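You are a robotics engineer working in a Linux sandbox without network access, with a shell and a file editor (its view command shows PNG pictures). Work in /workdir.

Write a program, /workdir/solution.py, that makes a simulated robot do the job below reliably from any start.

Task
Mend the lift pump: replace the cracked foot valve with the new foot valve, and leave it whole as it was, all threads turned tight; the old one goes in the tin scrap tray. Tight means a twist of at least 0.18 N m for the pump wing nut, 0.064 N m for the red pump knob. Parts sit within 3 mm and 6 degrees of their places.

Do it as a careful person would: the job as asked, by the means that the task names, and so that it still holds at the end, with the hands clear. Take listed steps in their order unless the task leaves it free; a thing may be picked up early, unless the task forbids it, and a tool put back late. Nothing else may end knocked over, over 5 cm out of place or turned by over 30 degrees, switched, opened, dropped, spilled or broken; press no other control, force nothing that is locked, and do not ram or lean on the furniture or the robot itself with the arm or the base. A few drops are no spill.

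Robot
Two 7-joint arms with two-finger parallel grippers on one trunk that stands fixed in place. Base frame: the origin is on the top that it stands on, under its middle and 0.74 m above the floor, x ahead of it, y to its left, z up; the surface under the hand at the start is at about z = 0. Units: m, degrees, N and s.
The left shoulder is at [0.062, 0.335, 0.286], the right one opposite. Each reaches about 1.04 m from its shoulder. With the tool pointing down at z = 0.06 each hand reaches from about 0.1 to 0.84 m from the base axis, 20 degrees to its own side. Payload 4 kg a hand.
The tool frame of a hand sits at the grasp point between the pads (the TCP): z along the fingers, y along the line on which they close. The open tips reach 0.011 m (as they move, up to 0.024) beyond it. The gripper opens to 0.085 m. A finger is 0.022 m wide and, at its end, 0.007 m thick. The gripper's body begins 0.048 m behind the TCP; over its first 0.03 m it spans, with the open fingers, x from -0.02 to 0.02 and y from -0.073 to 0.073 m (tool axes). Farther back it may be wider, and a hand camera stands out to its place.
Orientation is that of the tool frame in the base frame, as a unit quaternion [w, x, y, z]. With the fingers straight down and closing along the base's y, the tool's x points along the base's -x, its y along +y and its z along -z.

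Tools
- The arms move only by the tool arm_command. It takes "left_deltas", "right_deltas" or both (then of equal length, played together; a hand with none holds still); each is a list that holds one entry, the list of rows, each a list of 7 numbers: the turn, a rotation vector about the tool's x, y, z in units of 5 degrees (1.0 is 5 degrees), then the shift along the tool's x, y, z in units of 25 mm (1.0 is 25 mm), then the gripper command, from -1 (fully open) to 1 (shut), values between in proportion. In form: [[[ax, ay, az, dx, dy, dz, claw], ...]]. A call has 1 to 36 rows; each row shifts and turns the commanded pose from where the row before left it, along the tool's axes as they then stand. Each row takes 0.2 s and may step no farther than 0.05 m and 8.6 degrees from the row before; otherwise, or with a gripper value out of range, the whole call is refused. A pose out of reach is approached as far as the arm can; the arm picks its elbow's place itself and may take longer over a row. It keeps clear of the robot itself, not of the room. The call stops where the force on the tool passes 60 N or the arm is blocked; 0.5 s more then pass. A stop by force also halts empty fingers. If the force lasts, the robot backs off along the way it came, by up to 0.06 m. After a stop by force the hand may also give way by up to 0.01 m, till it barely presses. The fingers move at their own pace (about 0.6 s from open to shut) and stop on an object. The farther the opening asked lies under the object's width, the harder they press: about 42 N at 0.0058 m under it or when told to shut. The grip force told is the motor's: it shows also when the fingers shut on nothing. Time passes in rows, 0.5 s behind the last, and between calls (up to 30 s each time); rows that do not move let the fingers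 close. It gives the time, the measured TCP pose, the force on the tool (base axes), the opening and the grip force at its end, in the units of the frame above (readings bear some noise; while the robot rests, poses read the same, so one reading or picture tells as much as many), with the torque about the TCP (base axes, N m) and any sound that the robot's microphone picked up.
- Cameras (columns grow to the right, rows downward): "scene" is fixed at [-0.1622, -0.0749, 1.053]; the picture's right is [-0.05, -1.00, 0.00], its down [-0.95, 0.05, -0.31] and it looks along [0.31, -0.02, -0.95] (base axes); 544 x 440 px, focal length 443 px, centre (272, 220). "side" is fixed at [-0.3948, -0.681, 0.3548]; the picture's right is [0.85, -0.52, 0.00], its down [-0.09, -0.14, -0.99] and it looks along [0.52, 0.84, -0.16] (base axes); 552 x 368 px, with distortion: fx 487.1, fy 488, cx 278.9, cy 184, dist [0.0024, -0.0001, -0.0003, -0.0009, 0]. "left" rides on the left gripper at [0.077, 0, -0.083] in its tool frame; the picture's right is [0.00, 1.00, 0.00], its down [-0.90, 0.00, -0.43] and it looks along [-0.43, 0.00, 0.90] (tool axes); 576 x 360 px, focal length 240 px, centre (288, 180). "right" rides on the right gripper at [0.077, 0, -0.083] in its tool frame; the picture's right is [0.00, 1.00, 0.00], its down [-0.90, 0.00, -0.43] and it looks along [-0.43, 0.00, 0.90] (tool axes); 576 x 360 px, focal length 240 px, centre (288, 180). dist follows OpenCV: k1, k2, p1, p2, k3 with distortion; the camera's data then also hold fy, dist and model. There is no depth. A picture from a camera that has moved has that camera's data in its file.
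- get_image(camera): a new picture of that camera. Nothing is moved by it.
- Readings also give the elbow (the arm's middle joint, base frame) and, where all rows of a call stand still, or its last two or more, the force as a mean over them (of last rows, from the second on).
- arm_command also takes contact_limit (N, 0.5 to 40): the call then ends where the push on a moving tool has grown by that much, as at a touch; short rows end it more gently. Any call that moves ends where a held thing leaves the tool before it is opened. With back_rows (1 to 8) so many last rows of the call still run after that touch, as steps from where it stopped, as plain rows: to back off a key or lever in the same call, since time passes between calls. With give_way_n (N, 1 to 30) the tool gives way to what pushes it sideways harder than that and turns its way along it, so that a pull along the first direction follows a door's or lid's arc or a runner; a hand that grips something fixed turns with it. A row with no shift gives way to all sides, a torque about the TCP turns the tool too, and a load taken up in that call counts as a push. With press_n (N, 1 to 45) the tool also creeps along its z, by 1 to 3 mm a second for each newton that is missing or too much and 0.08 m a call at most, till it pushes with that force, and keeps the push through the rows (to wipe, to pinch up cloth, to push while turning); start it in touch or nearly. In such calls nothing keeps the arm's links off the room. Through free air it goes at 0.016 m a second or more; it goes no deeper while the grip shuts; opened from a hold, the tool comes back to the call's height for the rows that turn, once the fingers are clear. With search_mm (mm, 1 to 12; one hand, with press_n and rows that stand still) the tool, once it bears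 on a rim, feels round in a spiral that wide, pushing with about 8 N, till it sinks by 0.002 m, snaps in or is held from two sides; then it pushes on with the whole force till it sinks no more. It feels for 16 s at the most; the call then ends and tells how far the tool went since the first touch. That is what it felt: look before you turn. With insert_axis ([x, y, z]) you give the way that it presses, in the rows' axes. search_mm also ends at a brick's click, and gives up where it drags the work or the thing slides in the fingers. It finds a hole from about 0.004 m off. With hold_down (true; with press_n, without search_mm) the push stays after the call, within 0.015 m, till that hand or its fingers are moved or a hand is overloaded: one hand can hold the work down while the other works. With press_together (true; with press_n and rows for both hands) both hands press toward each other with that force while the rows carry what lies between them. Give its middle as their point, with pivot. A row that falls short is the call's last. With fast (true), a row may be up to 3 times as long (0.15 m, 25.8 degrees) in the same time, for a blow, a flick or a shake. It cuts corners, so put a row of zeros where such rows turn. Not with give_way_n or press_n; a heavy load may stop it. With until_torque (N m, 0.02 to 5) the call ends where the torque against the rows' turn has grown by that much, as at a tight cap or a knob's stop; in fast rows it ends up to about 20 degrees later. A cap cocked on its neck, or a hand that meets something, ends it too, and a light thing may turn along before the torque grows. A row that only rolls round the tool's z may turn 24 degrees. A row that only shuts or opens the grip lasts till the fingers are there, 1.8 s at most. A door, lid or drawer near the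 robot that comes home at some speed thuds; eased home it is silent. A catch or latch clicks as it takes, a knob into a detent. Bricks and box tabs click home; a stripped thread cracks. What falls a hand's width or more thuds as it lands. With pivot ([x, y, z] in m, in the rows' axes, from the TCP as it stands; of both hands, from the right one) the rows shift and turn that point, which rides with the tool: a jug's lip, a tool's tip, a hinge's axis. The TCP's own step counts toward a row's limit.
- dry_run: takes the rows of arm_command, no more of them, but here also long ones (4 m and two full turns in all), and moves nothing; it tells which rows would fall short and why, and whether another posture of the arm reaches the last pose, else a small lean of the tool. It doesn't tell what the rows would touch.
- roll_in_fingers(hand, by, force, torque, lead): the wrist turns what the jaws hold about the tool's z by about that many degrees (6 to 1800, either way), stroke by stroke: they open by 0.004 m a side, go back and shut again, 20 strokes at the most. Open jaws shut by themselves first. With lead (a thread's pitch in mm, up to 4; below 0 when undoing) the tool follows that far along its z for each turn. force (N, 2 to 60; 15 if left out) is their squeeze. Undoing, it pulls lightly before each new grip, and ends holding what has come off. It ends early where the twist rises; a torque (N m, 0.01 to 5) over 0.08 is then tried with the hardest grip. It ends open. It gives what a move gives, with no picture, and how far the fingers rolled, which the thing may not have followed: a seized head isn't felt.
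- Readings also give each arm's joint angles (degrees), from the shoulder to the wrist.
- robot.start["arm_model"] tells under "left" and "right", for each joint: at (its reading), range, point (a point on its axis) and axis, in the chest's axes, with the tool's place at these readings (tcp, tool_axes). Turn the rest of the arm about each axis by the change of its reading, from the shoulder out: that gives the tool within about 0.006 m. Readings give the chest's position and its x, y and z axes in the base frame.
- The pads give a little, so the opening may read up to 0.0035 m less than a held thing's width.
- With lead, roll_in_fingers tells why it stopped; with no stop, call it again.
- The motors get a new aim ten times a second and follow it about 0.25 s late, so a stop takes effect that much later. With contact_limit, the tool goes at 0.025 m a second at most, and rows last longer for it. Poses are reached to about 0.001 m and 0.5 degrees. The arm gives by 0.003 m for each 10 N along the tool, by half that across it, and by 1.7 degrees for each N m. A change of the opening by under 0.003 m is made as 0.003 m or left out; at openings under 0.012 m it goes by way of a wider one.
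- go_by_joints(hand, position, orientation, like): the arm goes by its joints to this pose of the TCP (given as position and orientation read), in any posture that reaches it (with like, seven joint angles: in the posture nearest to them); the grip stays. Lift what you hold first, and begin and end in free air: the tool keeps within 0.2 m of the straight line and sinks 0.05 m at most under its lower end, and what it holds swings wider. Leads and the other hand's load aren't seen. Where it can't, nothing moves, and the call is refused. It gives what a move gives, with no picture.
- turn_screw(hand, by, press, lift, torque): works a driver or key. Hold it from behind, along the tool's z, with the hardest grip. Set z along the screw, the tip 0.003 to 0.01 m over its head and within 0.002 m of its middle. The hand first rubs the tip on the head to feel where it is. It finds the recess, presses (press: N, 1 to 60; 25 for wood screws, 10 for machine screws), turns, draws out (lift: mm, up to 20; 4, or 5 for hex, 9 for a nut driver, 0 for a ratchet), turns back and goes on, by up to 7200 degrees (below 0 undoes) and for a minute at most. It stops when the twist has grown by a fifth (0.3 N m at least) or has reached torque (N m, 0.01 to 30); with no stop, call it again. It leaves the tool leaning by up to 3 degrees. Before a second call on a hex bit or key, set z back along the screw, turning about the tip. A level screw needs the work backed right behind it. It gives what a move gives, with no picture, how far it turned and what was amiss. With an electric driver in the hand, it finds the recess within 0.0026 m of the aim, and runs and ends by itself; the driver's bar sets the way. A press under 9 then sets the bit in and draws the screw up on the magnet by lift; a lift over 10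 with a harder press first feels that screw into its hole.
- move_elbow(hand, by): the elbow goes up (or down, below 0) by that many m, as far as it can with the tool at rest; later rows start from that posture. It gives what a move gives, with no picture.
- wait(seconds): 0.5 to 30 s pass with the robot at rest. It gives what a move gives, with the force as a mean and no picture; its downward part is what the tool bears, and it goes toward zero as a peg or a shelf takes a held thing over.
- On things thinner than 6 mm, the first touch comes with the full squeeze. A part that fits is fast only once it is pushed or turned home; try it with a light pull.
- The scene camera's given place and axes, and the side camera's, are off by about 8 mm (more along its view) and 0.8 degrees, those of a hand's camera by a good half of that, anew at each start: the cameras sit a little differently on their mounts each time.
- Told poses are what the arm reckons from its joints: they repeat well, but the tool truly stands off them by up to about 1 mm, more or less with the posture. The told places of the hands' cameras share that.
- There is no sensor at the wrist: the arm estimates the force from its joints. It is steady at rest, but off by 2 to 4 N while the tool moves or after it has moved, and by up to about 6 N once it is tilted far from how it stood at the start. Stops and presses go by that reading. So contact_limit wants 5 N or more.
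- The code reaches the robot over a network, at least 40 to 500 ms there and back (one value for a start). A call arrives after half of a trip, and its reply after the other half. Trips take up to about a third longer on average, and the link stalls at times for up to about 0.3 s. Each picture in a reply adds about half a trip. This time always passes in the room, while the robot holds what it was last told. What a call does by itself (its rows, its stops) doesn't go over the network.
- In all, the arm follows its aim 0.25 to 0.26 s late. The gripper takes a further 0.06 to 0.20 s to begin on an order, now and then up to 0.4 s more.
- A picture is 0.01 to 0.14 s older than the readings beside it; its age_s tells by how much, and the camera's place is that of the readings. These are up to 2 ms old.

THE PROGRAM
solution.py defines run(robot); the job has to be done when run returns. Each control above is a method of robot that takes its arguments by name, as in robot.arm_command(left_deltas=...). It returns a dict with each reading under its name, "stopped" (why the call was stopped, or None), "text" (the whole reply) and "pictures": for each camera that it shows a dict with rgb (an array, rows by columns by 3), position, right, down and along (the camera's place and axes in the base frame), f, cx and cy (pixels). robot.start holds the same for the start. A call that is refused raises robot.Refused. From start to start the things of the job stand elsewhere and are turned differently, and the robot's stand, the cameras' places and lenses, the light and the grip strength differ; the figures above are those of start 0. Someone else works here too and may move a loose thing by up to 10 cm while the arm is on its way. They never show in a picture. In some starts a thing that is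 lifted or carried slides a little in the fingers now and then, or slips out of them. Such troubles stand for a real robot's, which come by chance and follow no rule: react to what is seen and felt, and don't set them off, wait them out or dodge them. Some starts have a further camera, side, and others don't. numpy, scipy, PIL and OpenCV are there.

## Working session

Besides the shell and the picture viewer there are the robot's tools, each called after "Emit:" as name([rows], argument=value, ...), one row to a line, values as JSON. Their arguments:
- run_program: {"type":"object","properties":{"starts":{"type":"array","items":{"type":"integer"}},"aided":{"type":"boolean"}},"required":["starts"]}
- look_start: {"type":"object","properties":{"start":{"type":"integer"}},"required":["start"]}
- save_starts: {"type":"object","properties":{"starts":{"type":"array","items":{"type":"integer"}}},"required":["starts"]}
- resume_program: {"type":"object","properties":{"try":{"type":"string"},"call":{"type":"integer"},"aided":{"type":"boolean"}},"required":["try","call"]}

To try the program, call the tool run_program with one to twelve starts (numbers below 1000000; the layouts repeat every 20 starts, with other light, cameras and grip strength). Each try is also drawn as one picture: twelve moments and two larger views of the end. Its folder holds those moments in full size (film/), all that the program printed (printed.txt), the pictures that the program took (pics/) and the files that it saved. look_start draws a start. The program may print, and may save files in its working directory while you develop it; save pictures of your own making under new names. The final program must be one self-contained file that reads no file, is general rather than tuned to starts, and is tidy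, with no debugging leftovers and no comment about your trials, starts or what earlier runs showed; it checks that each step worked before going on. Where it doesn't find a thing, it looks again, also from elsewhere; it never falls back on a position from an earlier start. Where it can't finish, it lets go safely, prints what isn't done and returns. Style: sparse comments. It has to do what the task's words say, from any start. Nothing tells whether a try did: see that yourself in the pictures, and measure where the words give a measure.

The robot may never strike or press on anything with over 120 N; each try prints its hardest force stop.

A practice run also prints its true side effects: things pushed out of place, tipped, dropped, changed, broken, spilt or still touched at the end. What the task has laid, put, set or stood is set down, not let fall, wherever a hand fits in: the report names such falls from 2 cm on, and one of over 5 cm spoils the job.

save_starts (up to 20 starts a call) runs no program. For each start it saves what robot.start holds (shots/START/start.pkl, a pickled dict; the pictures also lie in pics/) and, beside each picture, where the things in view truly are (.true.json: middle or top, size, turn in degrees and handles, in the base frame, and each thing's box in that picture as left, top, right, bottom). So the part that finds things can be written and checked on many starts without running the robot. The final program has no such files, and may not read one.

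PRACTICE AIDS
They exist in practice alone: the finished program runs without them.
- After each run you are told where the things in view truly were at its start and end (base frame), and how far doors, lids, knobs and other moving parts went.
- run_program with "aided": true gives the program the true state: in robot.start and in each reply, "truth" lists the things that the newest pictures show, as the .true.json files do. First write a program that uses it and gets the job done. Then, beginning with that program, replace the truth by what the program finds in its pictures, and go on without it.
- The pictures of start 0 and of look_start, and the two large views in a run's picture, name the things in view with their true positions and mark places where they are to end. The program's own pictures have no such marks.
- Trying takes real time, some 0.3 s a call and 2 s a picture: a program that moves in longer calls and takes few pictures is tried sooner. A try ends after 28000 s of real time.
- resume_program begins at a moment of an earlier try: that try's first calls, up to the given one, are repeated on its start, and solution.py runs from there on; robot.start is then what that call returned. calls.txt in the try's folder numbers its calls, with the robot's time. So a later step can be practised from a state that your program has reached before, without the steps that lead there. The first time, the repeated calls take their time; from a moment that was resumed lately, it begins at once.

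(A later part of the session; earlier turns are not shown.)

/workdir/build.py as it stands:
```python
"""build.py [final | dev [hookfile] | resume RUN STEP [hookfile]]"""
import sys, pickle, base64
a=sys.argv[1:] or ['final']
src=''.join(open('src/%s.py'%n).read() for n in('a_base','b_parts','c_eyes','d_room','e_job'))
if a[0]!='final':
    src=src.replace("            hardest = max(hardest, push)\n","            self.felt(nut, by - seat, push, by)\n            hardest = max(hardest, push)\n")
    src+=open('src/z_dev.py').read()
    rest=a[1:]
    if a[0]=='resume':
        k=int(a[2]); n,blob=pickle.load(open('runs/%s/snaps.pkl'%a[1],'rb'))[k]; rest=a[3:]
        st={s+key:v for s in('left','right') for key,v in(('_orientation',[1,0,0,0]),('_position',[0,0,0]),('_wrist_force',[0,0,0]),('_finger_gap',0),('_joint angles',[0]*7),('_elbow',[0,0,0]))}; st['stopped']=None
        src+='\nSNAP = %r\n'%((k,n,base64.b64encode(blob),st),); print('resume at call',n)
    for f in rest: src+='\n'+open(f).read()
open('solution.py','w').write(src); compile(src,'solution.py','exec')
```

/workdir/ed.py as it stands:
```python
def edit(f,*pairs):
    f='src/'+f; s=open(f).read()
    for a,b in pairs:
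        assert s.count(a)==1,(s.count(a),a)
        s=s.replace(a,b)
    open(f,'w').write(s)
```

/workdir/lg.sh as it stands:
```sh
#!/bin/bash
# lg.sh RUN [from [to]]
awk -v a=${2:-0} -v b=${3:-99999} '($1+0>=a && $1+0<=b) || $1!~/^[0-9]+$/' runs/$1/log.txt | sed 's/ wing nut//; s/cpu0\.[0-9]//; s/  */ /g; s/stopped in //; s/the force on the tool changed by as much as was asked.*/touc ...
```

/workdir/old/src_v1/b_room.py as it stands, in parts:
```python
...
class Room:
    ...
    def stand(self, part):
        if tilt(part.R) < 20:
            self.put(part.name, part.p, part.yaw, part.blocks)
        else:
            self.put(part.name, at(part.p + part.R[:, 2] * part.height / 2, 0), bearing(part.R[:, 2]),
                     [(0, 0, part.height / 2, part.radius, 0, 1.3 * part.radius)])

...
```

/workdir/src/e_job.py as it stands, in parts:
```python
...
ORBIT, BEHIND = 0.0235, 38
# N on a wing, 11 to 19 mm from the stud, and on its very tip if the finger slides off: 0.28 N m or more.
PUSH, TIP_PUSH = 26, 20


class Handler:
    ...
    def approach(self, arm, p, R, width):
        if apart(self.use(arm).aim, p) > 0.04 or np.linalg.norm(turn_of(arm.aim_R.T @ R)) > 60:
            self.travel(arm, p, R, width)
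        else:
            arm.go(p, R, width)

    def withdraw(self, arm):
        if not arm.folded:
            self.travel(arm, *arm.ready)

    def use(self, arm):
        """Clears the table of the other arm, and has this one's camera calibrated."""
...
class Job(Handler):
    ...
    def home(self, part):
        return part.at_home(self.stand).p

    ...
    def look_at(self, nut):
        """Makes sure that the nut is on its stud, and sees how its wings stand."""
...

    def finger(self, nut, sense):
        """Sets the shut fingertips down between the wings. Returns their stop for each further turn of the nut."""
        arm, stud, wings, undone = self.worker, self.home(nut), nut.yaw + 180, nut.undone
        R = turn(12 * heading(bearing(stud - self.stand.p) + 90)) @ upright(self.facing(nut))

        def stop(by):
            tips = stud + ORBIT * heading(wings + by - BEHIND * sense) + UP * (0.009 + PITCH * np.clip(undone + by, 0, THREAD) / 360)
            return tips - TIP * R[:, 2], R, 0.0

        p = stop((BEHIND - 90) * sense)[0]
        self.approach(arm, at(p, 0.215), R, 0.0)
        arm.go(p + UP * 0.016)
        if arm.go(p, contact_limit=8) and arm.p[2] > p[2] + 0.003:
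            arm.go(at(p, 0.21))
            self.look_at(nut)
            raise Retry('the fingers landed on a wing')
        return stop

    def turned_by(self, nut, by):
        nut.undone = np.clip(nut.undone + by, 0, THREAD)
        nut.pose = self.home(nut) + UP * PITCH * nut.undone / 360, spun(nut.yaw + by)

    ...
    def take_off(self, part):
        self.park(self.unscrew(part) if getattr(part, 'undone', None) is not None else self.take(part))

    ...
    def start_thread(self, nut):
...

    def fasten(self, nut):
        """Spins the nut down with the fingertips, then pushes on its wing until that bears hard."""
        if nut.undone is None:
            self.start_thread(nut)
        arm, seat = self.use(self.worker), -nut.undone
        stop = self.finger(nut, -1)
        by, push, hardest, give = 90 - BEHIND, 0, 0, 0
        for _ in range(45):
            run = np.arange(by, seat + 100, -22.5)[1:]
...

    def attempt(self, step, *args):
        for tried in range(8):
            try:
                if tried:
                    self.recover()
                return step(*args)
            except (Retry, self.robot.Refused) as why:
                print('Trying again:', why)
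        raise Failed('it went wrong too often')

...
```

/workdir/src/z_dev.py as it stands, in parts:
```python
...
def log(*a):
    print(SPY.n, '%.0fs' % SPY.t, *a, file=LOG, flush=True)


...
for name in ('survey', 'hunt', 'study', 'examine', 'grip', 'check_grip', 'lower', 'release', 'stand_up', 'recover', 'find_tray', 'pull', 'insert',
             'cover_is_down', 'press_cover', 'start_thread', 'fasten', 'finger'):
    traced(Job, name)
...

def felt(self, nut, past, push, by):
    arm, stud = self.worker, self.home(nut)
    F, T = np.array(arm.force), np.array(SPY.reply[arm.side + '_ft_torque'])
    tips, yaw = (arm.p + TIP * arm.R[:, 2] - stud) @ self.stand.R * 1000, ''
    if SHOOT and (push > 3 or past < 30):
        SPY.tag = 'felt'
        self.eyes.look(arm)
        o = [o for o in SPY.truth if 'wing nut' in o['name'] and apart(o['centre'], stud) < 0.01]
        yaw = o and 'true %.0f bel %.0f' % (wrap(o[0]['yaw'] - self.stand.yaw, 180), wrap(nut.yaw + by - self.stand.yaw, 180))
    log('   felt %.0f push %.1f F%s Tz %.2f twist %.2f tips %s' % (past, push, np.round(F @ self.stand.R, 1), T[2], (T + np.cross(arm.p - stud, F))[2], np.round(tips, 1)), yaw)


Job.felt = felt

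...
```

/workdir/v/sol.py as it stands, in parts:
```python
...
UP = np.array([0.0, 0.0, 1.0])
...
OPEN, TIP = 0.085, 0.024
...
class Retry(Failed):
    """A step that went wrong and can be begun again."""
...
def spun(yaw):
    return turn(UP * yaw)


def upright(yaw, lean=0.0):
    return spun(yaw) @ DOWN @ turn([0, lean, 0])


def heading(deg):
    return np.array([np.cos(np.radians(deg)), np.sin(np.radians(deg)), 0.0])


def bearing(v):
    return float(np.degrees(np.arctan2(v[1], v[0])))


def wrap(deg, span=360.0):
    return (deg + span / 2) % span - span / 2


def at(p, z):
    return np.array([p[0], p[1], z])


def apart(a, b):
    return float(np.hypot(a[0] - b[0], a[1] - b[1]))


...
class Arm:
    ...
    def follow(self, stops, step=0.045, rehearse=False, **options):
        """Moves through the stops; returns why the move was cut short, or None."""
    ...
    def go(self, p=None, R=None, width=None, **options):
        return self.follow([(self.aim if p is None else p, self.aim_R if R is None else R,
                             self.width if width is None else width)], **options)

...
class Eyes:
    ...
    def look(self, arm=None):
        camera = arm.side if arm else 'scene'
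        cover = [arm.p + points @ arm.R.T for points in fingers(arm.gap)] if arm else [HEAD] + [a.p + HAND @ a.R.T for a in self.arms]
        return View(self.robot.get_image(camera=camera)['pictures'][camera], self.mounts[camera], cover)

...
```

```bash
cd /workdir; for s in 202 209 203 205; do echo "--- $s"; grep -h "felt\|== step \(9\|10\)\|fasten" runs/037_start$s/log.txt | sed 's/  */ /g' | cut -c1-130 | awk '/felt/{ if ($4+0<70) print; next} {print}'; done
```

```text
--- 202
175 315s == step 9 fasten first wing nut
205 393s felt 53 push 0.3 F[0.4 1.4 0.2] Tz 0.20 twist 0.23 tips [ 13.7 -19.8 8.8] 
206 395s felt 34 push 0.6 F[1.8 2.7 2.2] Tz 0.13 twist 0.20 tips [ 6.4 -23.4 8.7] 
207 396s felt 13 push 1.0 F[2.7 1.4 2. ] Tz 0.26 twist 0.33 tips [ -2.4 -23.4 8.8] 
208 397s felt 1 push 5.1 F[ 7.9 -0.8 2.8] Tz 0.23 twist 0.41 tips [ -7.5 -23.2 8.1] 
209 398s felt -4 push 15.4 F[15.5 -8.9 6.4] Tz 0.12 twist 0.49 tips [ -8.9 -21.4 7.9] 
210 400s felt -6 push 19.7 F[ 14.5 -14.6 7.9] Tz 0.16 twist 0.52 tips [ -9.3 -20.6 7.8] 
211 401s felt -7 push 21.3 F[ 13.3 -17.1 8.2] Tz 0.19 twist 0.54 tips [ -9.5 -20.3 7.8] 
212 402s felt -9 push 21.6 F[ 19.1 -15.1 5.2] Tz 0.17 twist 0.63 tips [-10.3 -19.7 7.8] 
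213 403s felt -10 push 23.8 F[ 21.4 -16.6 7.2] Tz 0.15 twist 0.66 tips [-10.5 -19.4 7.8] 
214 404s felt -10 push 25.8 F[ 23.1 -18.1 8.6] Tz 0.12 twist 0.66 tips [-10.3 -19.1 7.7] 
215 406s felt -10 push 25.5 F[ 22.4 -18.2 6.1] Tz 0.12 twist 0.64 tips [-10.4 -19. 7.7] 
216 407s felt -10 push 26.0 F[ 22.2 -18.8 6.7] Tz 0.13 twist 0.65 tips [-10.4 -18.9 7.7] 
217 408s felt -11 push 27.6 F[ 21.3 -21.2 7. ] Tz 0.16 twist 0.67 tips [-10.6 -18.5 7.8] 
218 409s fasten -> first wing nut [210.3 -50.6 142. ] y-68 t0 ERR [ 0.3 0.4 -6. ] dy57.8 (true y-126 t0) | r g0.0 F[2 0 2] cpu0.7
218 409s == step 10 fasten second wing nut
247 480s felt 56 push 1.9 F[1.7 3.3 1.5] Tz -0.04 twist 0.02 tips [ 15.3 -17.4 9.5] 
248 481s felt 36 push 0.5 F[ 0.7 0.6 -1.3] Tz 0.11 twist 0.13 tips [ 8.7 -21.7 8.5] 
249 483s felt 15 push -0.9 F[0.3 1.8 0.8] Tz 0.15 twist 0.15 tips [ 0.4 -23. 9.3] 
250 484s felt -1 push 3.2 F[ 3.5 -1.4 1.1] Tz 0.09 twist 0.19 tips [ -6.1 -22.8 8.8] 
251 485s felt -16 push 7.8 F[ 7.6 -5.3 2.3] Tz -0.04 twist 0.22 tips [-12.4 -21.7 8.7] 
252 486s felt -21 push 12.1 F[ 9.9 -9.7 3.9] Tz -0.11 twist 0.27 tips [-13.9 -20. 8.7] 
253 488s felt -24 push 14.3 F[ 10.9 -12. 5.2] Tz -0.15 twist 0.29 tips [-14.8 -18.7 8.8] 
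254 489s felt -27 push 18.7 F[ 13.4 -16.4 6. ] Tz -0.17 twist 0.40 tips [-15.2 -17.6 8.6] 
255 490s felt -30 push 23.5 F[ 16.3 -21.4 5.2] Tz -0.33 twist 0.39 tips [-15.8 -16.4 8.2] 
256 491s felt -31 push 25.5 F[ 16.7 -23.7 5.1] Tz -0.34 twist 0.43 tips [-16. -15.8 8.4] 
257 492s felt -31 push 27.6 F[ 18.5 -25.7 5.6] Tz -0.47 twist 0.37 tips [-16. -15.7 8.4] 
258 494s fasten -> second wing nut [210.9 61.4 142. ] y-84 t0 ERR [ 0.9 0.4 -6. ] dy38.2 (true y-122 t0) | r g0.0 F[1 0 1] cpu0.7
--- 209
192 324s == step 9 fasten first wing nut
221 394s felt 58 push 2.1 F[2.1 0.1 0.5] Tz -0.17 twist -0.13 tips [ 12.3 -19.6 8.7] 
222 396s felt 38 push 0.7 F[ 0.4 -0.7 -0.4] Tz -0.13 twist -0.13 tips [ 5.1 -23.1 8.5] 
223 397s felt 18 push 1.8 F[ 1.8 -0.7 0.4] Tz -0.01 twist 0.03 tips [ -3. -23.4 8.7] 
224 398s felt 3 push 5.4 F[ 5.4 -3.2 0.9] Tz -0.01 twist 0.12 tips [ -9.2 -22.1 8.3] 
225 399s felt -3 push 14.4 F[ 12.1 -10.4 3.3] Tz -0.11 twist 0.20 tips [-10.9 -20.1 8. ] 
226 400s felt -5 push 17.5 F[ 13.6 -13.5 6.2] Tz -0.09 twist 0.26 tips [-11.3 -19.2 8.1] 
227 401s felt -7 push 20.8 F[ 14. -17.2 7.8] Tz -0.14 twist 0.23 tips [-11.7 -18.2 8. ] 
228 402s felt -9 push 23.1 F[ 12.9 -20.1 7.6] Tz -0.06 twist 0.31 tips [-11.9 -17.7 8. ] 
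229 404s felt -8 push 22.8 F[ 12.8 -19.8 7.6] Tz -0.07 twist 0.30 tips [-12. -17.9 8. ] 
230 405s felt -9 push 23.7 F[ 13.2 -20.7 8. ] Tz -0.06 twist 0.33 tips [-12.1 -17.7 8. ] 
231 406s felt -10 push 25.2 F[ 14.4 -21.9 8.7] Tz -0.07 twist 0.34 tips [-12.2 -17.5 8. ] 
232 407s felt -11 push 21.7 F[ 17.2 -17.9 5.6] Tz 0.03 twist 0.46 tips [-12.8 -16.9 7.8] 
233 408s felt -12 push 23.1 F[ 18.5 -19.1 6.6] Tz 0.02 twist 0.48 tips [-12.9 -16.8 7.8] 
234 409s felt -12 push 23.1 F[ 18.4 -19.2 6.4] Tz 0.01 twist 0.47 tips [-12.9 -16.7 7.8] 
235 410s felt -13 push 24.1 F[ 19.2 -20.1 7.1] Tz 0.03 twist 0.51 tips [-13.1 -16.5 7.8] 
236 412s felt -12 push 24.2 F[ 19.2 -20.1 7.2] Tz 0.02 twist 0.49 tips [-12.7 -16.4 7.7] 
237 413s felt -13 push 26.1 F[ 18.2 -22.4 8.1] Tz 0.02 twist 0.49 tips [-12.7 -16.3 7.8] 
238 414s fasten -> first wing nut [209.3 -50.4 142. ] y-76 t0 ERR [-0.7 0.6 -6. ] dy58.0 (true y-134 t0) | r g0.0 F[ 2 -1 -1] cpu0
238 414s == step 10 fasten second wing nut
267 482s felt 56 push 0.5 F[ 0.6 0.3 -0.2] Tz -0.01 twist 0.00 tips [ 8.5 -22.3 8.5] 
268 483s felt 36 push 2.6 F[ 2.4 -1.1 0.3] Tz -0.07 twist -0.01 tips [ 0.3 -23.6 8.8] 
269 484s felt 17 push 0.8 F[ 0.5 -0.6 -0.2] Tz -0.04 twist -0.02 tips [ -7.5 -22.7 8.6] 
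270 486s felt 1 push 4.8 F[ 1.6 -4.5 -0.3] Tz -0.10 twist 0.01 tips [-13.4 -19.6 8.9] 
271 487s felt -11 push 8.9 F[ 6.8 -8.2 1. ] Tz -0.12 twist 0.18 tips [-17.2 -16.7 8.8] 
272 488s felt -13 push 13.7 F[ 7.7 -13.2 1.1] Tz -0.16 twist 0.26 tips [-17.3 -15.6 8.7] 
273 489s felt -15 push 17.1 F[ 9.5 -16.9 1.6] Tz -0.24 twist 0.28 tips [-17.5 -14.4 8.8] 
274 490s felt -16 push 21.9 F[ 9.1 -21.8 1.9] Tz -0.33 twist 0.30 tips [-17.6 -14.2 8.8] 
275 491s felt -17 push 23.8 F[ 13.6 -23.9 4.4] Tz -0.48 twist 0.26 tips [-17.9 -13.7 8.6] 
276 493s felt -18 push 26.6 F[ 15.3 -26.9 5.4] Tz -0.53 twist 0.30 tips [-18. -13.5 8.7] 
277 494s fasten -> second wing nut [209.4 61.6 142. ] y-91 t0 ERR [-0.6 0.6 -6. ] dy51.8 (true y-143 t0) | r g0.0 F[ 0 -1 -1] cpu0
--- 203
195 288s == step 9 fasten first wing nut
225 363s felt 57 push 2.6 F[ 2.6 -0.2 1.4] Tz -0.05 twist 0.00 tips [ 10.2 -20.7 9.2] 
226 364s felt 35 push 2.2 F[ 2. -0.9 2.1] Tz 0.08 twist 0.12 tips [ 1.8 -23.4 9.3] 
227 365s felt 13 push -0.2 F[1. 0.9 2.4] Tz 0.08 twist 0.10 tips [ -7.3 -22.7 8.9] 
228 366s felt 6 push 9.6 F[10.1 -5.6 4.3] Tz -0.05 twist 0.20 tips [-10.1 -21.6 8.2] 
229 367s felt 3 push 13.4 F[12.8 -8.9 5.6] Tz 0.00 twist 0.31 tips [-10.7 -20.6 8.2] 
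230 368s felt 1 push 17.4 F[ 15.4 -12.5 7.5] Tz 0.12 twist 0.50 tips [-11.1 -19.6 8.5] 
231 368s felt -1 push 20.5 F[ 15.1 -16.3 8.2] Tz 0.01 twist 0.40 tips [-11.6 -18.6 8.3] 
232 369s felt -2 push 21.8 F[ 15.1 -17.8 8.6] Tz 0.02 twist 0.42 tips [-11.7 -18.4 8.3] 
233 370s felt -4 push 22.1 F[ 17.6 -17.7 6.3] Tz 0.12 twist 0.57 tips [-12.6 -18. 7.7] 
234 371s felt -12 push 19.5 F[ 13.6 -17.5 5.4] Tz 0.00 twist 0.44 tips [-16.3 -17.6 7.2] 
235 372s felt -13 push 22.6 F[ 16.3 -20.6 4.9] Tz 0.07 twist 0.59 tips [-16.8 -17.3 7.3] 
236 373s felt -14 push 24.5 F[ 16.3 -22.6 5.7] Tz 0.06 twist 0.60 tips [-16.9 -17.1 7.3] 
237 374s felt -14 push 25.4 F[ 14.6 -23.8 6. ] Tz 0.06 twist 0.59 tips [-17. -17. 7.3] 
238 375s felt -14 push 26.9 F[ 14.1 -25.4 6.5] Tz 0.07 twist 0.61 tips [-17.1 -16.9 7.1] 
239 376s fasten -> first wing nut [398.5 89.2 142. ] y-174 t0 ERR [-0.5 -0.8 -6. ] dy55.4 (true y131 t0) | l g0.0 F[-1 0 0] cpu0.7
239 376s == step 10 fasten second wing nut
268 440s felt 54 push 0.2 F[ 0.2 0.2 -1.1] Tz 0.10 twist 0.11 tips [ 15.6 -17.6 8.8] 
269 440s felt 33 push 0.5 F[ 0. -1.7 0. ] Tz 0.14 twist 0.13 tips [ 8.4 -22.7 8.9] 
270 441s felt 23 push 7.2 F[8.1 0. 1.3] Tz 0.05 twist 0.23 tips [ 4. -21.9 9.1] 
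271 442s felt 21 push 11.7 F[12.3 -1.9 2.4] Tz -0.07 twist 0.20 tips [ 3.3 -21.5 9.2] 
272 443s felt 20 push 16.4 F[16.6 -4.1 3.4] Tz -0.10 twist 0.26 tips [ 2.9 -21.3 9.3] 
273 444s felt 20 push 21.6 F[21.1 -6.7 4. ] Tz -0.16 twist 0.29 tips [ 2.6 -20.8 9.4] 
274 445s felt 20 push 21.2 F[20.4 -7.1 3.9] Tz -0.13 twist 0.31 tips [ 2.5 -20.7 9.4] 
275 446s felt 20 push 20.9 F[20.1 -7. 4. ] Tz -0.13 twist 0.30 tips [ 2.5 -20.7 9.4] 
276 447s felt 19 push 20.7 F[20. -7. 3.9] Tz -0.12 twist 0.31 tips [ 2.4 -20.7 9.4] 
277 448s felt 19 push 20.8 F[20.1 -6.9 3.9] Tz -0.13 twist 0.30 tips [ 2.4 -20.6 9.4] 
278 449s felt 19 push 21.0 F[20.3 -7. 4. ] Tz -0.13 twist 0.31 tips [ 2.4 -20.6 9.4] 
279 450s felt 19 push 21.0 F[20.3 -7.1 4. ] Tz -0.13 twist 0.31 tips [ 2.3 -20.6 9.4] 
280 451s felt 19 push 21.3 F[20.4 -7.4 4.1] Tz -0.13 twist 0.31 tips [ 2.3 -20.6 9.4] 
281 452s felt 19 push 21.0 F[20.2 -7.1 4.1] Tz -0.12 twist 0.31 tips [ 2.3 -20.5 9.4] 
282 453s felt 19 push 21.0 F[20.3 -7.1 3.9] Tz -0.13 twist 0.30 tips [ 2.3 -20.5 9.4] 
283 454s felt 19 push 22.1 F[20.7 -8.7 4.4] Tz -0.12 twist 0.33 tips [ 2.2 -20.5 9.4] 
284 455s felt 19 push 22.2 F[20.8 -8.6 4.4] Tz -0.12 twist 0.33 tips [ 2.2 -20.4 9.4] 
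285 456s felt 19 push 22.0 F[20.7 -8.5 4.3] Tz -0.12 twist 0.32 tips [ 2.2 -20.4 9.4] 
286 457s felt 19 push 21.1 F[20.3 -7.3 4.1] Tz -0.13 twist 0.30 tips [ 2.2 -20.4 9.4] 
287 458s felt 19 push 21.1 F[20.3 -7.2 4. ] Tz -0.13 twist 0.30 tips [ 2.1 -20.4 9.3] 
288 459s felt 19 push 21.0 F[20.3 -7.1 4.2] Tz -0.13 twist 0.30 tips [ 2.1 -20.4 9.3] 
289 460s felt 19 push 21.1 F[20.3 -7.2 4.1] Tz -0.13 twist 0.30 tips [ 2.1 -20.3 9.3] 
290 461s felt 19 push 21.1 F[20.3 -7.2 3.9] Tz -0.12 twist 0.31 tips [ 2.1 -20.2 9.3] 
291 462s felt 19 push 21.1 F[20.4 -7.2 4. ] Tz -0.12 twist 0.31 tips [ 2.1 -20.2 9.3] 
292 462s felt 18 push 20.8 F[20. -7.2 4. ] Tz -0.12 twist 0.31 tips [ 2. -20.2 9.3] 
293 464s felt 18 push 20.8 F[20.2 -7. 3.9] Tz -0.13 twist 0.30 tips [ 2. -20.2 9.3] 
294 464s felt 18 push 20.8 F[20.1 -7.1 4. ] Tz -0.13 twist 0.30 tips [ 2. -20.2 9.3] 
295 465s felt 18 push 20.6 F[20. -6.9 4. ] Tz -0.13 twist 0.30 tips [ 2. -20.2 9.3] 
296 466s felt 18 push 20.7 F[20. -7.1 3.9] Tz -0.12 twist 0.31 tips [ 2. -20.2 9.3] 
297 467s felt 17 push 20.5 F[19.9 -7. 3.8] Tz -0.12 twist 0.31 tips [ 1.7 -20.2 9.3] 
298 468s felt 18 push 19.6 F[18.8 -7. 3.7] Tz -0.10 twist 0.30 tips [ 1.8 -20.2 9.3] 
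299 469s felt 17 push 19.4 F[18.6 -6.9 3.7] Tz -0.11 twist 0.29 tips [ 1.7 -20.2 9.2] 
300 470s felt 17 push 19.2 F[18.5 -6.8 3.7] Tz -0.11 twist 0.29 tips [ 1.7 -20.2 9.2] 
301 471s felt 17 push 19.2 F[18.5 -6.8 3.7] Tz -0.10 twist 0.30 tips [ 1.7 -20.2 9.2] 
302 472s felt 17 push 19.3 F[18.5 -6.9 3.7] Tz -0.11 twist 0.29 tips [ 1.7 -20.2 9.2] 
303 473s felt 17 push 19.2 F[18.5 -6.8 3.7] Tz -0.11 twist 0.29 tips [ 1.7 -20.2 9.2] 
304 474s felt 17 push 18.3 F[18.3 -5.4 3.8] Tz -0.12 twist 0.27 tips [ 1.7 -20.2 9.2] 
305 475s felt 17 push 22.0 F[22.1 -6.4 4.1] Tz -0.16 twist 0.31 tips [ 1.6 -20.2 9.2] 
306 476s felt 17 push 21.2 F[20.6 -7.3 4.2] Tz -0.13 twist 0.31 tips [ 1.6 -20.1 9.2] 
307 477s felt 17 push 21.2 F[20.6 -7.2 4.2] Tz -0.13 twist 0.31 tips [ 1.5 -20.1 9.2] 
308 478s felt 17 push 21.1 F[20.5 -7.2 4. ] Tz -0.13 twist 0.31 tips [ 1.5 -20.1 9.2] 
309 479s felt 17 push 19.5 F[18.8 -6.9 4. ] Tz -0.11 twist 0.29 tips [ 1.5 -20.1 9.2] 
310 480s fasten -> second wing nut [510.5 88.6 142. ] y-124 t0 ERR [-0.5 -1.4 -6. ] dy85.8 (true y150 t0) | l g0.0 F[-1 1 -2] cpu0
--- 205
241 399s == step 9 fasten first wing nut
270 464s felt 57 push 0.6 F[1. 1.6 0.7] Tz 0.09 twist 0.14 tips [ 10.6 -21.3 8.8] 
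271 466s felt 36 push 0.1 F[ 1.2 1.7 -0.8] Tz 0.25 twist 0.29 tips [ 2.2 -23.6 8.8] 
272 467s felt 17 push 1.6 F[ 2.4 -0.1 0.4] Tz 0.06 twist 0.12 tips [ -5.5 -23.3 8.8] 
273 468s felt 7 push 7.9 F[ 8.3 -4.5 2.9] Tz 0.04 twist 0.23 tips [ -9.2 -20.9 8.1] 
274 469s felt 4 push 11.2 F[10.9 -7.2 5.1] Tz 0.07 twist 0.33 tips [-10.1 -20. 7.8] 
275 470s felt 2 push 15.1 F[ 10.8 -11.8 4.6] Tz 0.29 twist 0.57 tips [-10.6 -19.4 8.1] 
276 471s felt -0 push 18.1 F[ 13.2 -14.3 6.3] Tz 0.29 twist 0.62 tips [-10.9 -18.4 8.1] 
277 472s felt -2 push 21.1 F[ 13. -17.7 6.7] Tz 0.17 twist 0.51 tips [-11.1 -17.8 8.1] 
278 473s felt -14 push 15.5 F[ 10.5 -14.2 2.6] Tz 0.22 twist 0.55 tips [-16.1 -16.6 7.2] 
279 474s felt -17 push 23.5 F[ 16.7 -22.3 3.6] Tz 0.12 twist 0.67 tips [-17.5 -16. 6.9] 
280 475s felt -18 push 26.9 F[ 15.5 -25.9 4.6] Tz 0.22 twist 0.79 tips [-17.5 -15.7 7. ] 
281 476s fasten -> first wing nut [209. -51.5 142. ] y-87 t0 ERR [-1. -0.5 -6. ] dy51.4 (true y-138 t0) | r g0.0 F[ 2 1 -1] cpu0.6
281 476s == step 10 fasten second wing nut
310 543s felt 56 push 0.3 F[0.7 1.8 1. ] Tz 0.10 twist 0.12 tips [ 10.1 -21.4 8.8] 
311 544s felt 36 push 1.9 F[2.4 0.2 1.8] Tz 0.13 twist 0.19 tips [ 2.3 -23.8 9.1] 
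312 545s felt 15 push 0.6 F[2. 0.7 0. ] Tz 0.08 twist 0.12 tips [ -6.3 -22.2 8.3] 
313 546s felt -0 push 3.0 F[ 3.6 -1.9 2.1] Tz -0.05 twist 0.06 tips [-12.5 -20.9 8.9] 
314 547s felt -9 push 9.5 F[ 7.4 -8.2 2.4] Tz -0.18 twist 0.12 tips [-15.6 -18.4 8.7] 
315 548s felt -12 push 13.4 F[ 7.3 -12.5 2.7] Tz -0.19 twist 0.20 tips [-16.2 -17.2 8.6] 
316 549s felt -14 push 18.9 F[ 9.9 -17.8 4. ] Tz -0.31 twist 0.23 tips [-16.3 -16.1 8.7] 
317 550s felt -16 push 22.3 F[ 10.5 -21.4 4. ] Tz -0.41 twist 0.21 tips [-16.4 -15.3 8.7] 
318 551s felt -18 push 23.8 F[ 14.3 -23. 3.3] Tz -0.24 twist 0.48 tips [-16.8 -14.8 8.4] 
319 552s felt -18 push 26.0 F[ 14.7 -25.2 3.7] Tz -0.28 twist 0.49 tips [-16.8 -14.8 8.5] 
320 553s fasten -> second wing nut [209.7 60.5 142. ] y-87 t0 ERR [-0.3 -0.5 -6. ] dy52.0 (true y-139 t0) | r g0.0 F[ 1 1 -1] cpu0
```

```bash
cd /workdir; cat hook_tight.py; cat hook_shoot.py; W=200 ./lg.sh 037_start203 273 279; grep -l "true -\?[0-9]* bel" runs/*/log.txt | head -20; for r in $(grep -l "true -\?[0-9]* bel" runs/033*/log.txt | head -3); do echo $r; grep "felt" $r | grep true | sed 's/  */ /g' | cut -c1-140; done
```

```text
SHOOT = True
_run = Job.run
def _r(self):
    _run(self)
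    for nut in self.nuts:
        log('REPUSH')
        self.attempt(self.fasten, nut)
    for nut in self.nuts:
        self.attempt(self.take_off, nut)
    for nut in self.nuts[::-1]:
        self.attempt(self.fasten, nut)
    self.withdraw(self.active)
Job.run = _r
SHOOT = True
273 444s felt 20 push 21.6 F[21.1 -6.7 4. ] Tz -0.16 twist 0.29 tips [ 2.6 -20.8 9.4] 
274 445s felt 20 push 21.2 F[20.4 -7.1 3.9] Tz -0.13 twist 0.31 tips [ 2.5 -20.7 9.4] 
275 446s felt 20 push 20.9 F[20.1 -7. 4. ] Tz -0.13 twist 0.30 tips [ 2.5 -20.7 9.4] 
276 447s felt 19 push 20.7 F[20. -7. 3.9] Tz -0.12 twist 0.31 tips [ 2.4 -20.7 9.4] 
277 448s felt 19 push 20.8 F[20.1 -6.9 3.9] Tz -0.13 twist 0.30 tips [ 2.4 -20.6 9.4] 
278 449s felt 19 push 21.0 F[20.3 -7. 4. ] Tz -0.13 twist 0.31 tips [ 2.4 -20.6 9.4] 
279 450s felt 19 push 21.0 F[20.3 -7.1 4. ] Tz -0.13 twist 0.31 tips [ 2.3 -20.6 9.4] 
runs/032_start13/log.txt
runs/032_start14/log.txt
runs/032_start17/log.txt
runs/032_start18/log.txt
runs/032_start19/log.txt
runs/032_start2/log.txt
runs/032_start28/log.txt
runs/032_start3/log.txt
runs/032_start9/log.txt
runs/033_start19/log.txt
runs/033_start19/log.txt
213 373s felt 16 push 1.6 F[ 0.2 -2. 2. ] Tz -0.20 twist -0.20 tips [ -4.3 -23.2 8.8] true 42 bel 41
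215 374s felt 7 push 7.5 F[ 7.2 -4.3 4.6] Tz -0.06 twist 0.11 tips [ -8. -22.3 8.3] true 29 bel 32
217 376s felt 4 push 13.1 F[10.6 -9. 7.3] Tz -0.22 twist 0.04 tips [ -8.8 -21.4 8.5] true 25 bel 30
219 377s felt 3 push 17.6 F[ 13.4 -12.8 6.9] Tz -0.20 twist 0.13 tips [ -9.2 -20.5 8.3] true 22 bel 28
221 378s felt 1 push 20.0 F[ 14.3 -15.2 8.1] Tz -0.18 twist 0.18 tips [ -9.5 -20.1 8.2] true 19 bel 27
223 379s felt 0 push 22.7 F[ 15.3 -17.8 10.7] Tz -0.23 twist 0.16 tips [ -9.7 -19.6 8.2] true 17 bel 26
225 381s felt -0 push 22.5 F[ 14.8 -17.9 8.7] Tz -0.22 twist 0.15 tips [ -9.7 -19.3 8.4] true 17 bel 25
227 382s felt -4 push 23.5 F[ 18.1 -18.2 8. ] Tz -0.17 twist 0.30 tips [-11.5 -19.3 7.6] true 15 bel 21
229 384s felt -7 push 23.8 F[ 18.1 -19.1 7.6] Tz -0.18 twist 0.30 tips [-12.4 -18.8 7.2] true 10 bel 19
231 385s felt -18 push 19.1 F[ 11.4 -17.7 5.8] Tz -0.07 twist 0.35 tips [-17.4 -17.9 7.1] true 10 bel 8
233 386s felt -20 push 22.3 F[ 12.9 -21.2 4.7] Tz -0.29 twist 0.22 tips [-18.5 -17.6 6.6] true 9 bel 5
235 388s felt -21 push 25.9 F[ 14.3 -25. 6.1] Tz -0.26 twist 0.33 tips [-18.8 -17.1 6.7] true 7 bel 4
237 389s felt -22 push 29.5 F[ 15.8 -28.7 7.5] Tz -0.22 twist 0.44 tips [-19. -16.6 6.7] true 5 bel 3
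270 459s felt 19 push 0.3 F[-0.3 -0.6 0.3] Tz -0.18 twist -0.18 tips [ -5.4 -23.2 9.2] true 31 bel 39
272 460s felt 0 push 2.2 F[ 0.4 -2.2 1.8] Tz -0.22 twist -0.17 tips [-12.7 -20.3 9.4] true 20 bel 20
274 462s felt -13 push 8.2 F[ 5.2 -7.6 3.9] Tz -0.13 twist 0.13 tips [-17.1 -17.1 8.4] true 9 bel 7
276 463s felt -14 push 13.1 F[ 8. -12.3 4.9] Tz -0.33 twist 0.08 tips [-17.3 -16.5 8.7] true 6 bel 6
278 464s felt -16 push 17.0 F[ 9.1 -16.5 4.9] Tz -0.36 twist 0.16 tips [-17.7 -15.5 8.7] true 2 bel 3
280 466s felt -18 push 21.6 F[ 10.7 -21.2 5.1] Tz -0.52 twist 0.13 tips [-17.7 -14.9 8.4] true 1 bel 2
282 467s felt -20 push 23.0 F[ 13.4 -23.2 5.4] Tz -0.57 twist 0.16 tips [-18.4 -14.1 8.1] true -1 bel -1
284 468s felt -20 push 25.1 F[ 14.8 -25.2 6.1] Tz -0.61 twist 0.18 tips [-18.1 -14. 8.5] true -2 bel -0
286 470s felt -21 push 27.3 F[ 15.4 -27.7 6.4] Tz -0.64 twist 0.21 tips [-18.2 -13.6 8.5] true -4 bel -1
296 486s felt 12 push -1.2 F[-1.8 0.8 -0.2] Tz -0.07 twist -0.11 tips [-14.1 -18.8 8.7] true 5 bel 15
298 487s felt 1 push 7.1 F[ 2.6 -6.9 2.4] Tz -0.03 twist 0.10 tips [-17.8 -16.3 8.2] true 5 bel 4
300 489s felt 1 push 13.6 F[ 3.9 -13.3 4.5] Tz -0.03 twist 0.21 tips [-17.8 -16.3 8.2] true 5 bel 5
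302 490s felt 2 push 19.9 F[ 5.8 -19.5 6.2] Tz -0.02 twist 0.33 tips [-17.7 -16.3 8.2] true 4 bel 5
304 491s felt -0 push 23.4 F[ 7.4 -23. 5.5] Tz -0.08 twist 0.33 tips [-17.9 -15.5 7.9] true 2 bel 3
306 493s felt -0 push 26.2 F[ 7.8 -25.8 6.4] Tz -0.23 twist 0.23 tips [-17.9 -15.4 7.9] true 2 bel 3
314 501s felt 12 push 0.5 F[ 0.7 -0.4 1.4] Tz -0.11 twist -0.09 tips [-15.6 -17.9 8.7] true -4 bel 11
316 502s felt -3 push 3.3 F[ 2.3 -3.5 1.6] Tz -0.15 twist -0.03 tips [-19.7 -13.4 9.3] true -4 bel -4
318 504s felt -3 push 13.8 F[ 8.2 -14.4 3.7] Tz -0.46 twist 0.01 tips [-20.1 -13.5 9.2] true -4 bel -4
320 505s felt -3 push 18.8 F[ 7.5 -19.4 4.3] Tz -0.48 twist 0.11 tips [-20.1 -13.5 9.2] true -4 bel -4
322 506s felt -4 push 23.8 F[ 10. -24.8 5.8] Tz -0.58 twist 0.19 tips [-20.6 -13.2 9.1] true -5 bel -5
324 508s felt -5 push 27.0 F[ 8.8 -28. 6.4] Tz -0.58 twist 0.25 tips [-20.6 -12.8 9.1] true -7 bel -6
405 680s felt 15 push 0.5 F[-0.6 -1.1 3.5] Tz -0.13 twist -0.13 tips [ -5.2 -23. 8.7] true 30 bel 39
407 681s felt -2 push 2.1 F[-0.7 -2.5 1.9] Tz -0.16 twist -0.13 tips [-12.3 -21.1 9. ] true 23 bel 22
409 683s felt -12 push 8.6 F[ 3.5 -8. 2.5] Tz -0.11 twist 0.13 tips [-16.3 -19.3 9.1] true 15 bel 12
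411 684s felt -16 push 13.2 F[ 6.1 -12.5 3.7] Tz -0.26 twist 0.13 tips [-17.6 -17.9 8.9] true 10 bel 8
413 686s felt -19 push 17.7 F[ 8.9 -17. 4.3] Tz -0.30 twist 0.24 tips [-17.9 -16.5 9.1] true 6 bel 5
415 687s felt -24 push 21.1 F[ 11.9 -21.2 4.2] Tz -0.39 twist 0.30 tips [-19. -14.8 8.4] true 1 bel -0
417 688s felt -24 push 23.8 F[ 13.2 -23.9 5.1] Tz -0.43 twist 0.34 tips [-19. -14.7 8.4] true -0 bel -0
419 690s felt -25 push 27.3 F[ 13.9 -27.6 5.1] Tz -0.49 twist 0.37 tips [-19. -14.3 8.5] true -1 bel -1
452 761s felt 16 push -2.0 F[-2.6 0.5 2.9] Tz -0.06 twist -0.12 tips [ -5.5 -22.9 8.7] true 38 bel 38
454 762s felt 3 push 3.9 F[ 1.6 -3.6 1.5] Tz -0.16 twist -0.11 tips [-10.7 -21.3 8.3] true 22 bel 25
456 764s felt -9 push 10.5 F[ 5.3 -9.5 3.5] Tz 0.05 twist 0.25 tips [-15.1 -18.8 8.1] true 13 bel 13
458 765s felt -11 push 14.3 F[ 6.4 -13.3 4.5] Tz 0.10 twist 0.35 tips [-15.3 -17.6 7.9] true 9 bel 11
460 766s felt -13 push 18.2 F[ 8.1 -17.1 5.5] Tz -0.08 twist 0.24 tips [-15.7 -16.7 8.2] true 5 bel 9
462 768s felt -16 push 22.4 F[ 8.3 -21.6 5.9] Tz -0.19 twist 0.18 tips [-15.9 -15.6 8. ] true 2 bel 6
464 769s felt -17 push 24.7 F[ 13.1 -23.6 7.3] Tz -0.28 twist 0.19 tips [-16.2 -15.3 7.7] true 2 bel 5
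466 770s felt -17 push 26.5 F[ 13.6 -25.4 7.9] Tz -0.28 twist 0.22 tips [-16.2 -15.3 7.7] true 1 bel 5
```

```bash
cd /workdir; cp -r src old/src_036; cat > /tmp/e.py <<'EOF'
from ed import edit
s=open('src/e_job.py').read()
a=s.index('    def fasten(self, nut):'); b=s.index('    def attempt(self')
new='''    def spin_down(self, nut):
        """Spins the nut down with the fingertips; returns whether it came to bear."""
        arm, seat, stop = self.worker, -nut.undone, self.finger(nut, -1)
        by, push = 90 - BEHIND, 0
        while push < SNUG and by > seat - 400:
            run = np.arange(by, seat + 100, -22.5)[1:]
            if len(run):
                arm.follow([stop(a) for a in run], contact_limit=14)
                by = run[arm.rows_done - 1]
            else:
                by -= 20
                arm.follow([stop(by)] * 2)
            push = heading(nut.yaw + by - 90) @ arm.force
        arm.follow([stop(by + 20), stop(by + 45), (stop(by + 45)[0] + UP * 0.025, arm.aim_R, 0.0)])
        self.turned_by(nut, by + 10)
        self.look_at(nut)
        return push >= SNUG

    def push_wing(self, nut):
        """Pushes square on the outer end of a wing; returns whether it bore the whole push without turning away."""
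        arm, facing, outward = self.worker, self.facing(nut), bearing(self.home(nut) - self.stand.p)
        wing = outward - 30 + wrap(nut.yaw - 15 - outward + 30, 180)
        ahead, R = heading(wing - 90), upright(facing + wrap(wing - facing, 90))
        start = nut.p + 0.025 * heading(wing) - 0.024 * ahead + UP * (0.009 + TIP)
        self.reach_in(nut, start, R)
        push = way = 0
        for _ in range(20):
            if push < PUSH and way < 0.017:
                arm.follow([(arm.aim + ahead * np.clip((PUSH + 4 - push) / 5000, 0, 0.004), R, 0.0)] * 2)
                push, way = -ahead @ arm.force, ahead @ (arm.p - start)
        arm.follow([(start, R, 0.0), (start + UP * 0.025, R, 0.0)], step=0.02)
        self.turned_by(nut, -15)
        self.look_at(nut)
        return push >= PUSH and way < 0.017

    def fasten(self, nut):
        if nut.undone is None:
            self.start_thread(nut)
        self.use(self.worker)
        for _ in range(4):
            if not self.spin_down(nut):
                break
            if self.push_wing(nut):
                if nut.undone < 200:
                    return
                break
        self.take_off(nut)
        raise Retry('the %s did not come tight on the cover' % nut.name)

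'''
open('src/e_job.py','w').write(s[:a]+new+s[b:])
edit('e_job.py',
("""# N on a wing, 11 to 19 mm from the stud, and on its very tip if the finger slides off: 0.28 N m or more.
PUSH, TIP_PUSH = 26, 20
""","""# N on a wing. The last push bears 13 to 19 mm from the stud, which makes 0.3 to 0.5 N m.
SNUG, PUSH = 6, 26
"""),
("""    def finger(self, nut, sense):""","""    def reach_in(self, nut, p, R):
        arm = self.worker
        self.approach(arm, at(p, 0.215), R, 0.0)
        arm.go(p + UP * 0.016)
        if arm.go(p, contact_limit=8) and arm.p[2] > p[2] + 0.003:
            arm.go(at(p, 0.21))
            self.look_at(nut)
            raise Retry('the fingers landed on a wing')

    def finger(self, nut, sense):"""),
("""        arm, stud, wings, undone = self.worker, self.home(nut), nut.yaw + 180, nut.undone
""","""        stud, wings, undone = self.home(nut), nut.yaw + 180, nut.undone
"""),
("""        p = stop((BEHIND - 90) * sense)[0]
        self.approach(arm, at(p, 0.215), R, 0.0)
        arm.go(p + UP * 0.016)
        if arm.go(p, contact_limit=8) and arm.p[2] > p[2] + 0.003:
            arm.go(at(p, 0.21))
            self.look_at(nut)
            raise Retry('the fingers landed on a wing')
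        return stop
""","""        self.reach_in(nut, stop((BEHIND - 90) * sense)[0], R)
        return stop
"""))
s=open('build.py').read()
a=s.index('    src=src.replace('); b=s.index("    src+=open('src/z_dev.py')")
s=s[:a]+'''    for line,call in(("                push, way = -ahead @ arm.force, ahead @ (arm.p - start)\\n","                self.felt(nut, push, way, wing)\\n"),("            push = heading(nut.yaw + by - 90) @ arm.force\\n","            log('   spin %.0f push %.1f' % (by - seat, push))\\n")):
        assert line in src; src=src.replace(line,line+call)
'''+s[b:]
open('build.py','w').write(s)
s=open('src/z_dev.py').read()
a=s.index('def felt('); b=s.index('Job.felt')
s=s[:a]+'''def felt(self, nut, push, way, wing):
    arm, stud, W = self.worker, self.home(nut), spun(wing)
    F, T = np.array(arm.force), np.array(SPY.reply[arm.side + '_ft_torque'])
    tips, yaw = (arm.p + TIP * arm.R[:, 2] - stud) @ W * 1000, ''
    if SHOOT:
        SPY.tag = 'felt'
        self.eyes.look(arm)
        o = [o for o in SPY.truth if 'wing nut' in o['name'] and apart(o['centre'], stud) < 0.01]
        yaw = o and 'true %.0f (pump %.0f)' % (wrap(o[0]['yaw'] - wing, 180), wrap(o[0]['yaw'] - self.stand.yaw, 180))
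    log('   felt push %.1f way %.1f lag %s F%s twist %.2f tips %s' % (push, way * 1000, np.round((arm.p - arm.aim) @ W * 1000, 1), np.round(F @ W, 1), (T + np.cross(arm.p - stud, F))[2], np.round(tips, 1)), yaw)


'''+s[b:]
s=s.replace("'start_thread', 'fasten', 'finger')","'start_thread', 'fasten', 'spin_down', 'push_wing')")
open('src/z_dev.py','w').write(s)
EOF
PYTHONPATH=/workdir python3 /tmp/e.py
cat > hook_tight.py <<'EOF'
SHOOT = True
_run = Job.run
_start = Job.start_thread
def _r(self):
    _run(self)
    for nut in self.nuts:
        log('REPUSH')
        self.look_at(nut)
        self.push_wing(nut)
    self.withdraw(self.active)
Job.run = _r
EOF
python3 build.py resume 037_start203 9 hook_tight.py
```

```text
resume at call 195
```

Emit:
resume_program(try="037_start203", call=195, aided=true)

```text
start 203: the program ran to its end; ended at 565 s after 218 calls; force stops 0; side effects: none; picture: runs/038_start203/film.png
truly, at the start (base frame, m): new foot valve middle [0.241, 0.221, 0.011], turned 2.0 degrees; pump barrel middle [0.455, 0.11, 0.075], turned -180.0 degrees; pump plunger middle [0.455, 0.09, 0.119], turned 180.0 degrees; white rod guide middle [0.455, 0.09, 0.123], turned 180.0 degrees; pump cover middle [0.455, 0.09, 0.142], turned -180.0 degrees; pump wing nut middle [0.511, 0.09, 0.153], turned -180.0 degrees; pump wing nut middle [0.399, 0.09, 0.153], turned -180.0 degrees; red pump knob middle [0.455, 0.09, 0.195], turned 180.0 degrees; tin scrap tray top [0.675, 0.172, 0.004], turned -170.0 degrees; leaflet middle [0.524, -0.305, 0.133], turned -174.0 degrees
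truly, at the end (base frame, m): new foot valve middle [0.454, 0.091, 0.041], turned -23.0 degrees; pump barrel middle [0.451, 0.108, 0.075], turned -170.0 degrees; pump plunger middle [0.455, 0.089, 0.119], turned -129.0 degrees; pump cover middle [0.456, 0.09, 0.142], turned 179.0 degrees; pump wing nut middle [0.511, 0.09, 0.153], turned 179.0 degrees; pump wing nut middle [0.399, 0.09, 0.153], turned -161.0 degrees; red pump knob middle [0.455, 0.089, 0.195], turned -93.0 degrees; cracked foot valve middle [0.675, 0.17, 0.015], turned -165.0 degrees; tin scrap tray top [0.675, 0.172, 0.004], turned -170.0 degrees
The pump is mended.
```

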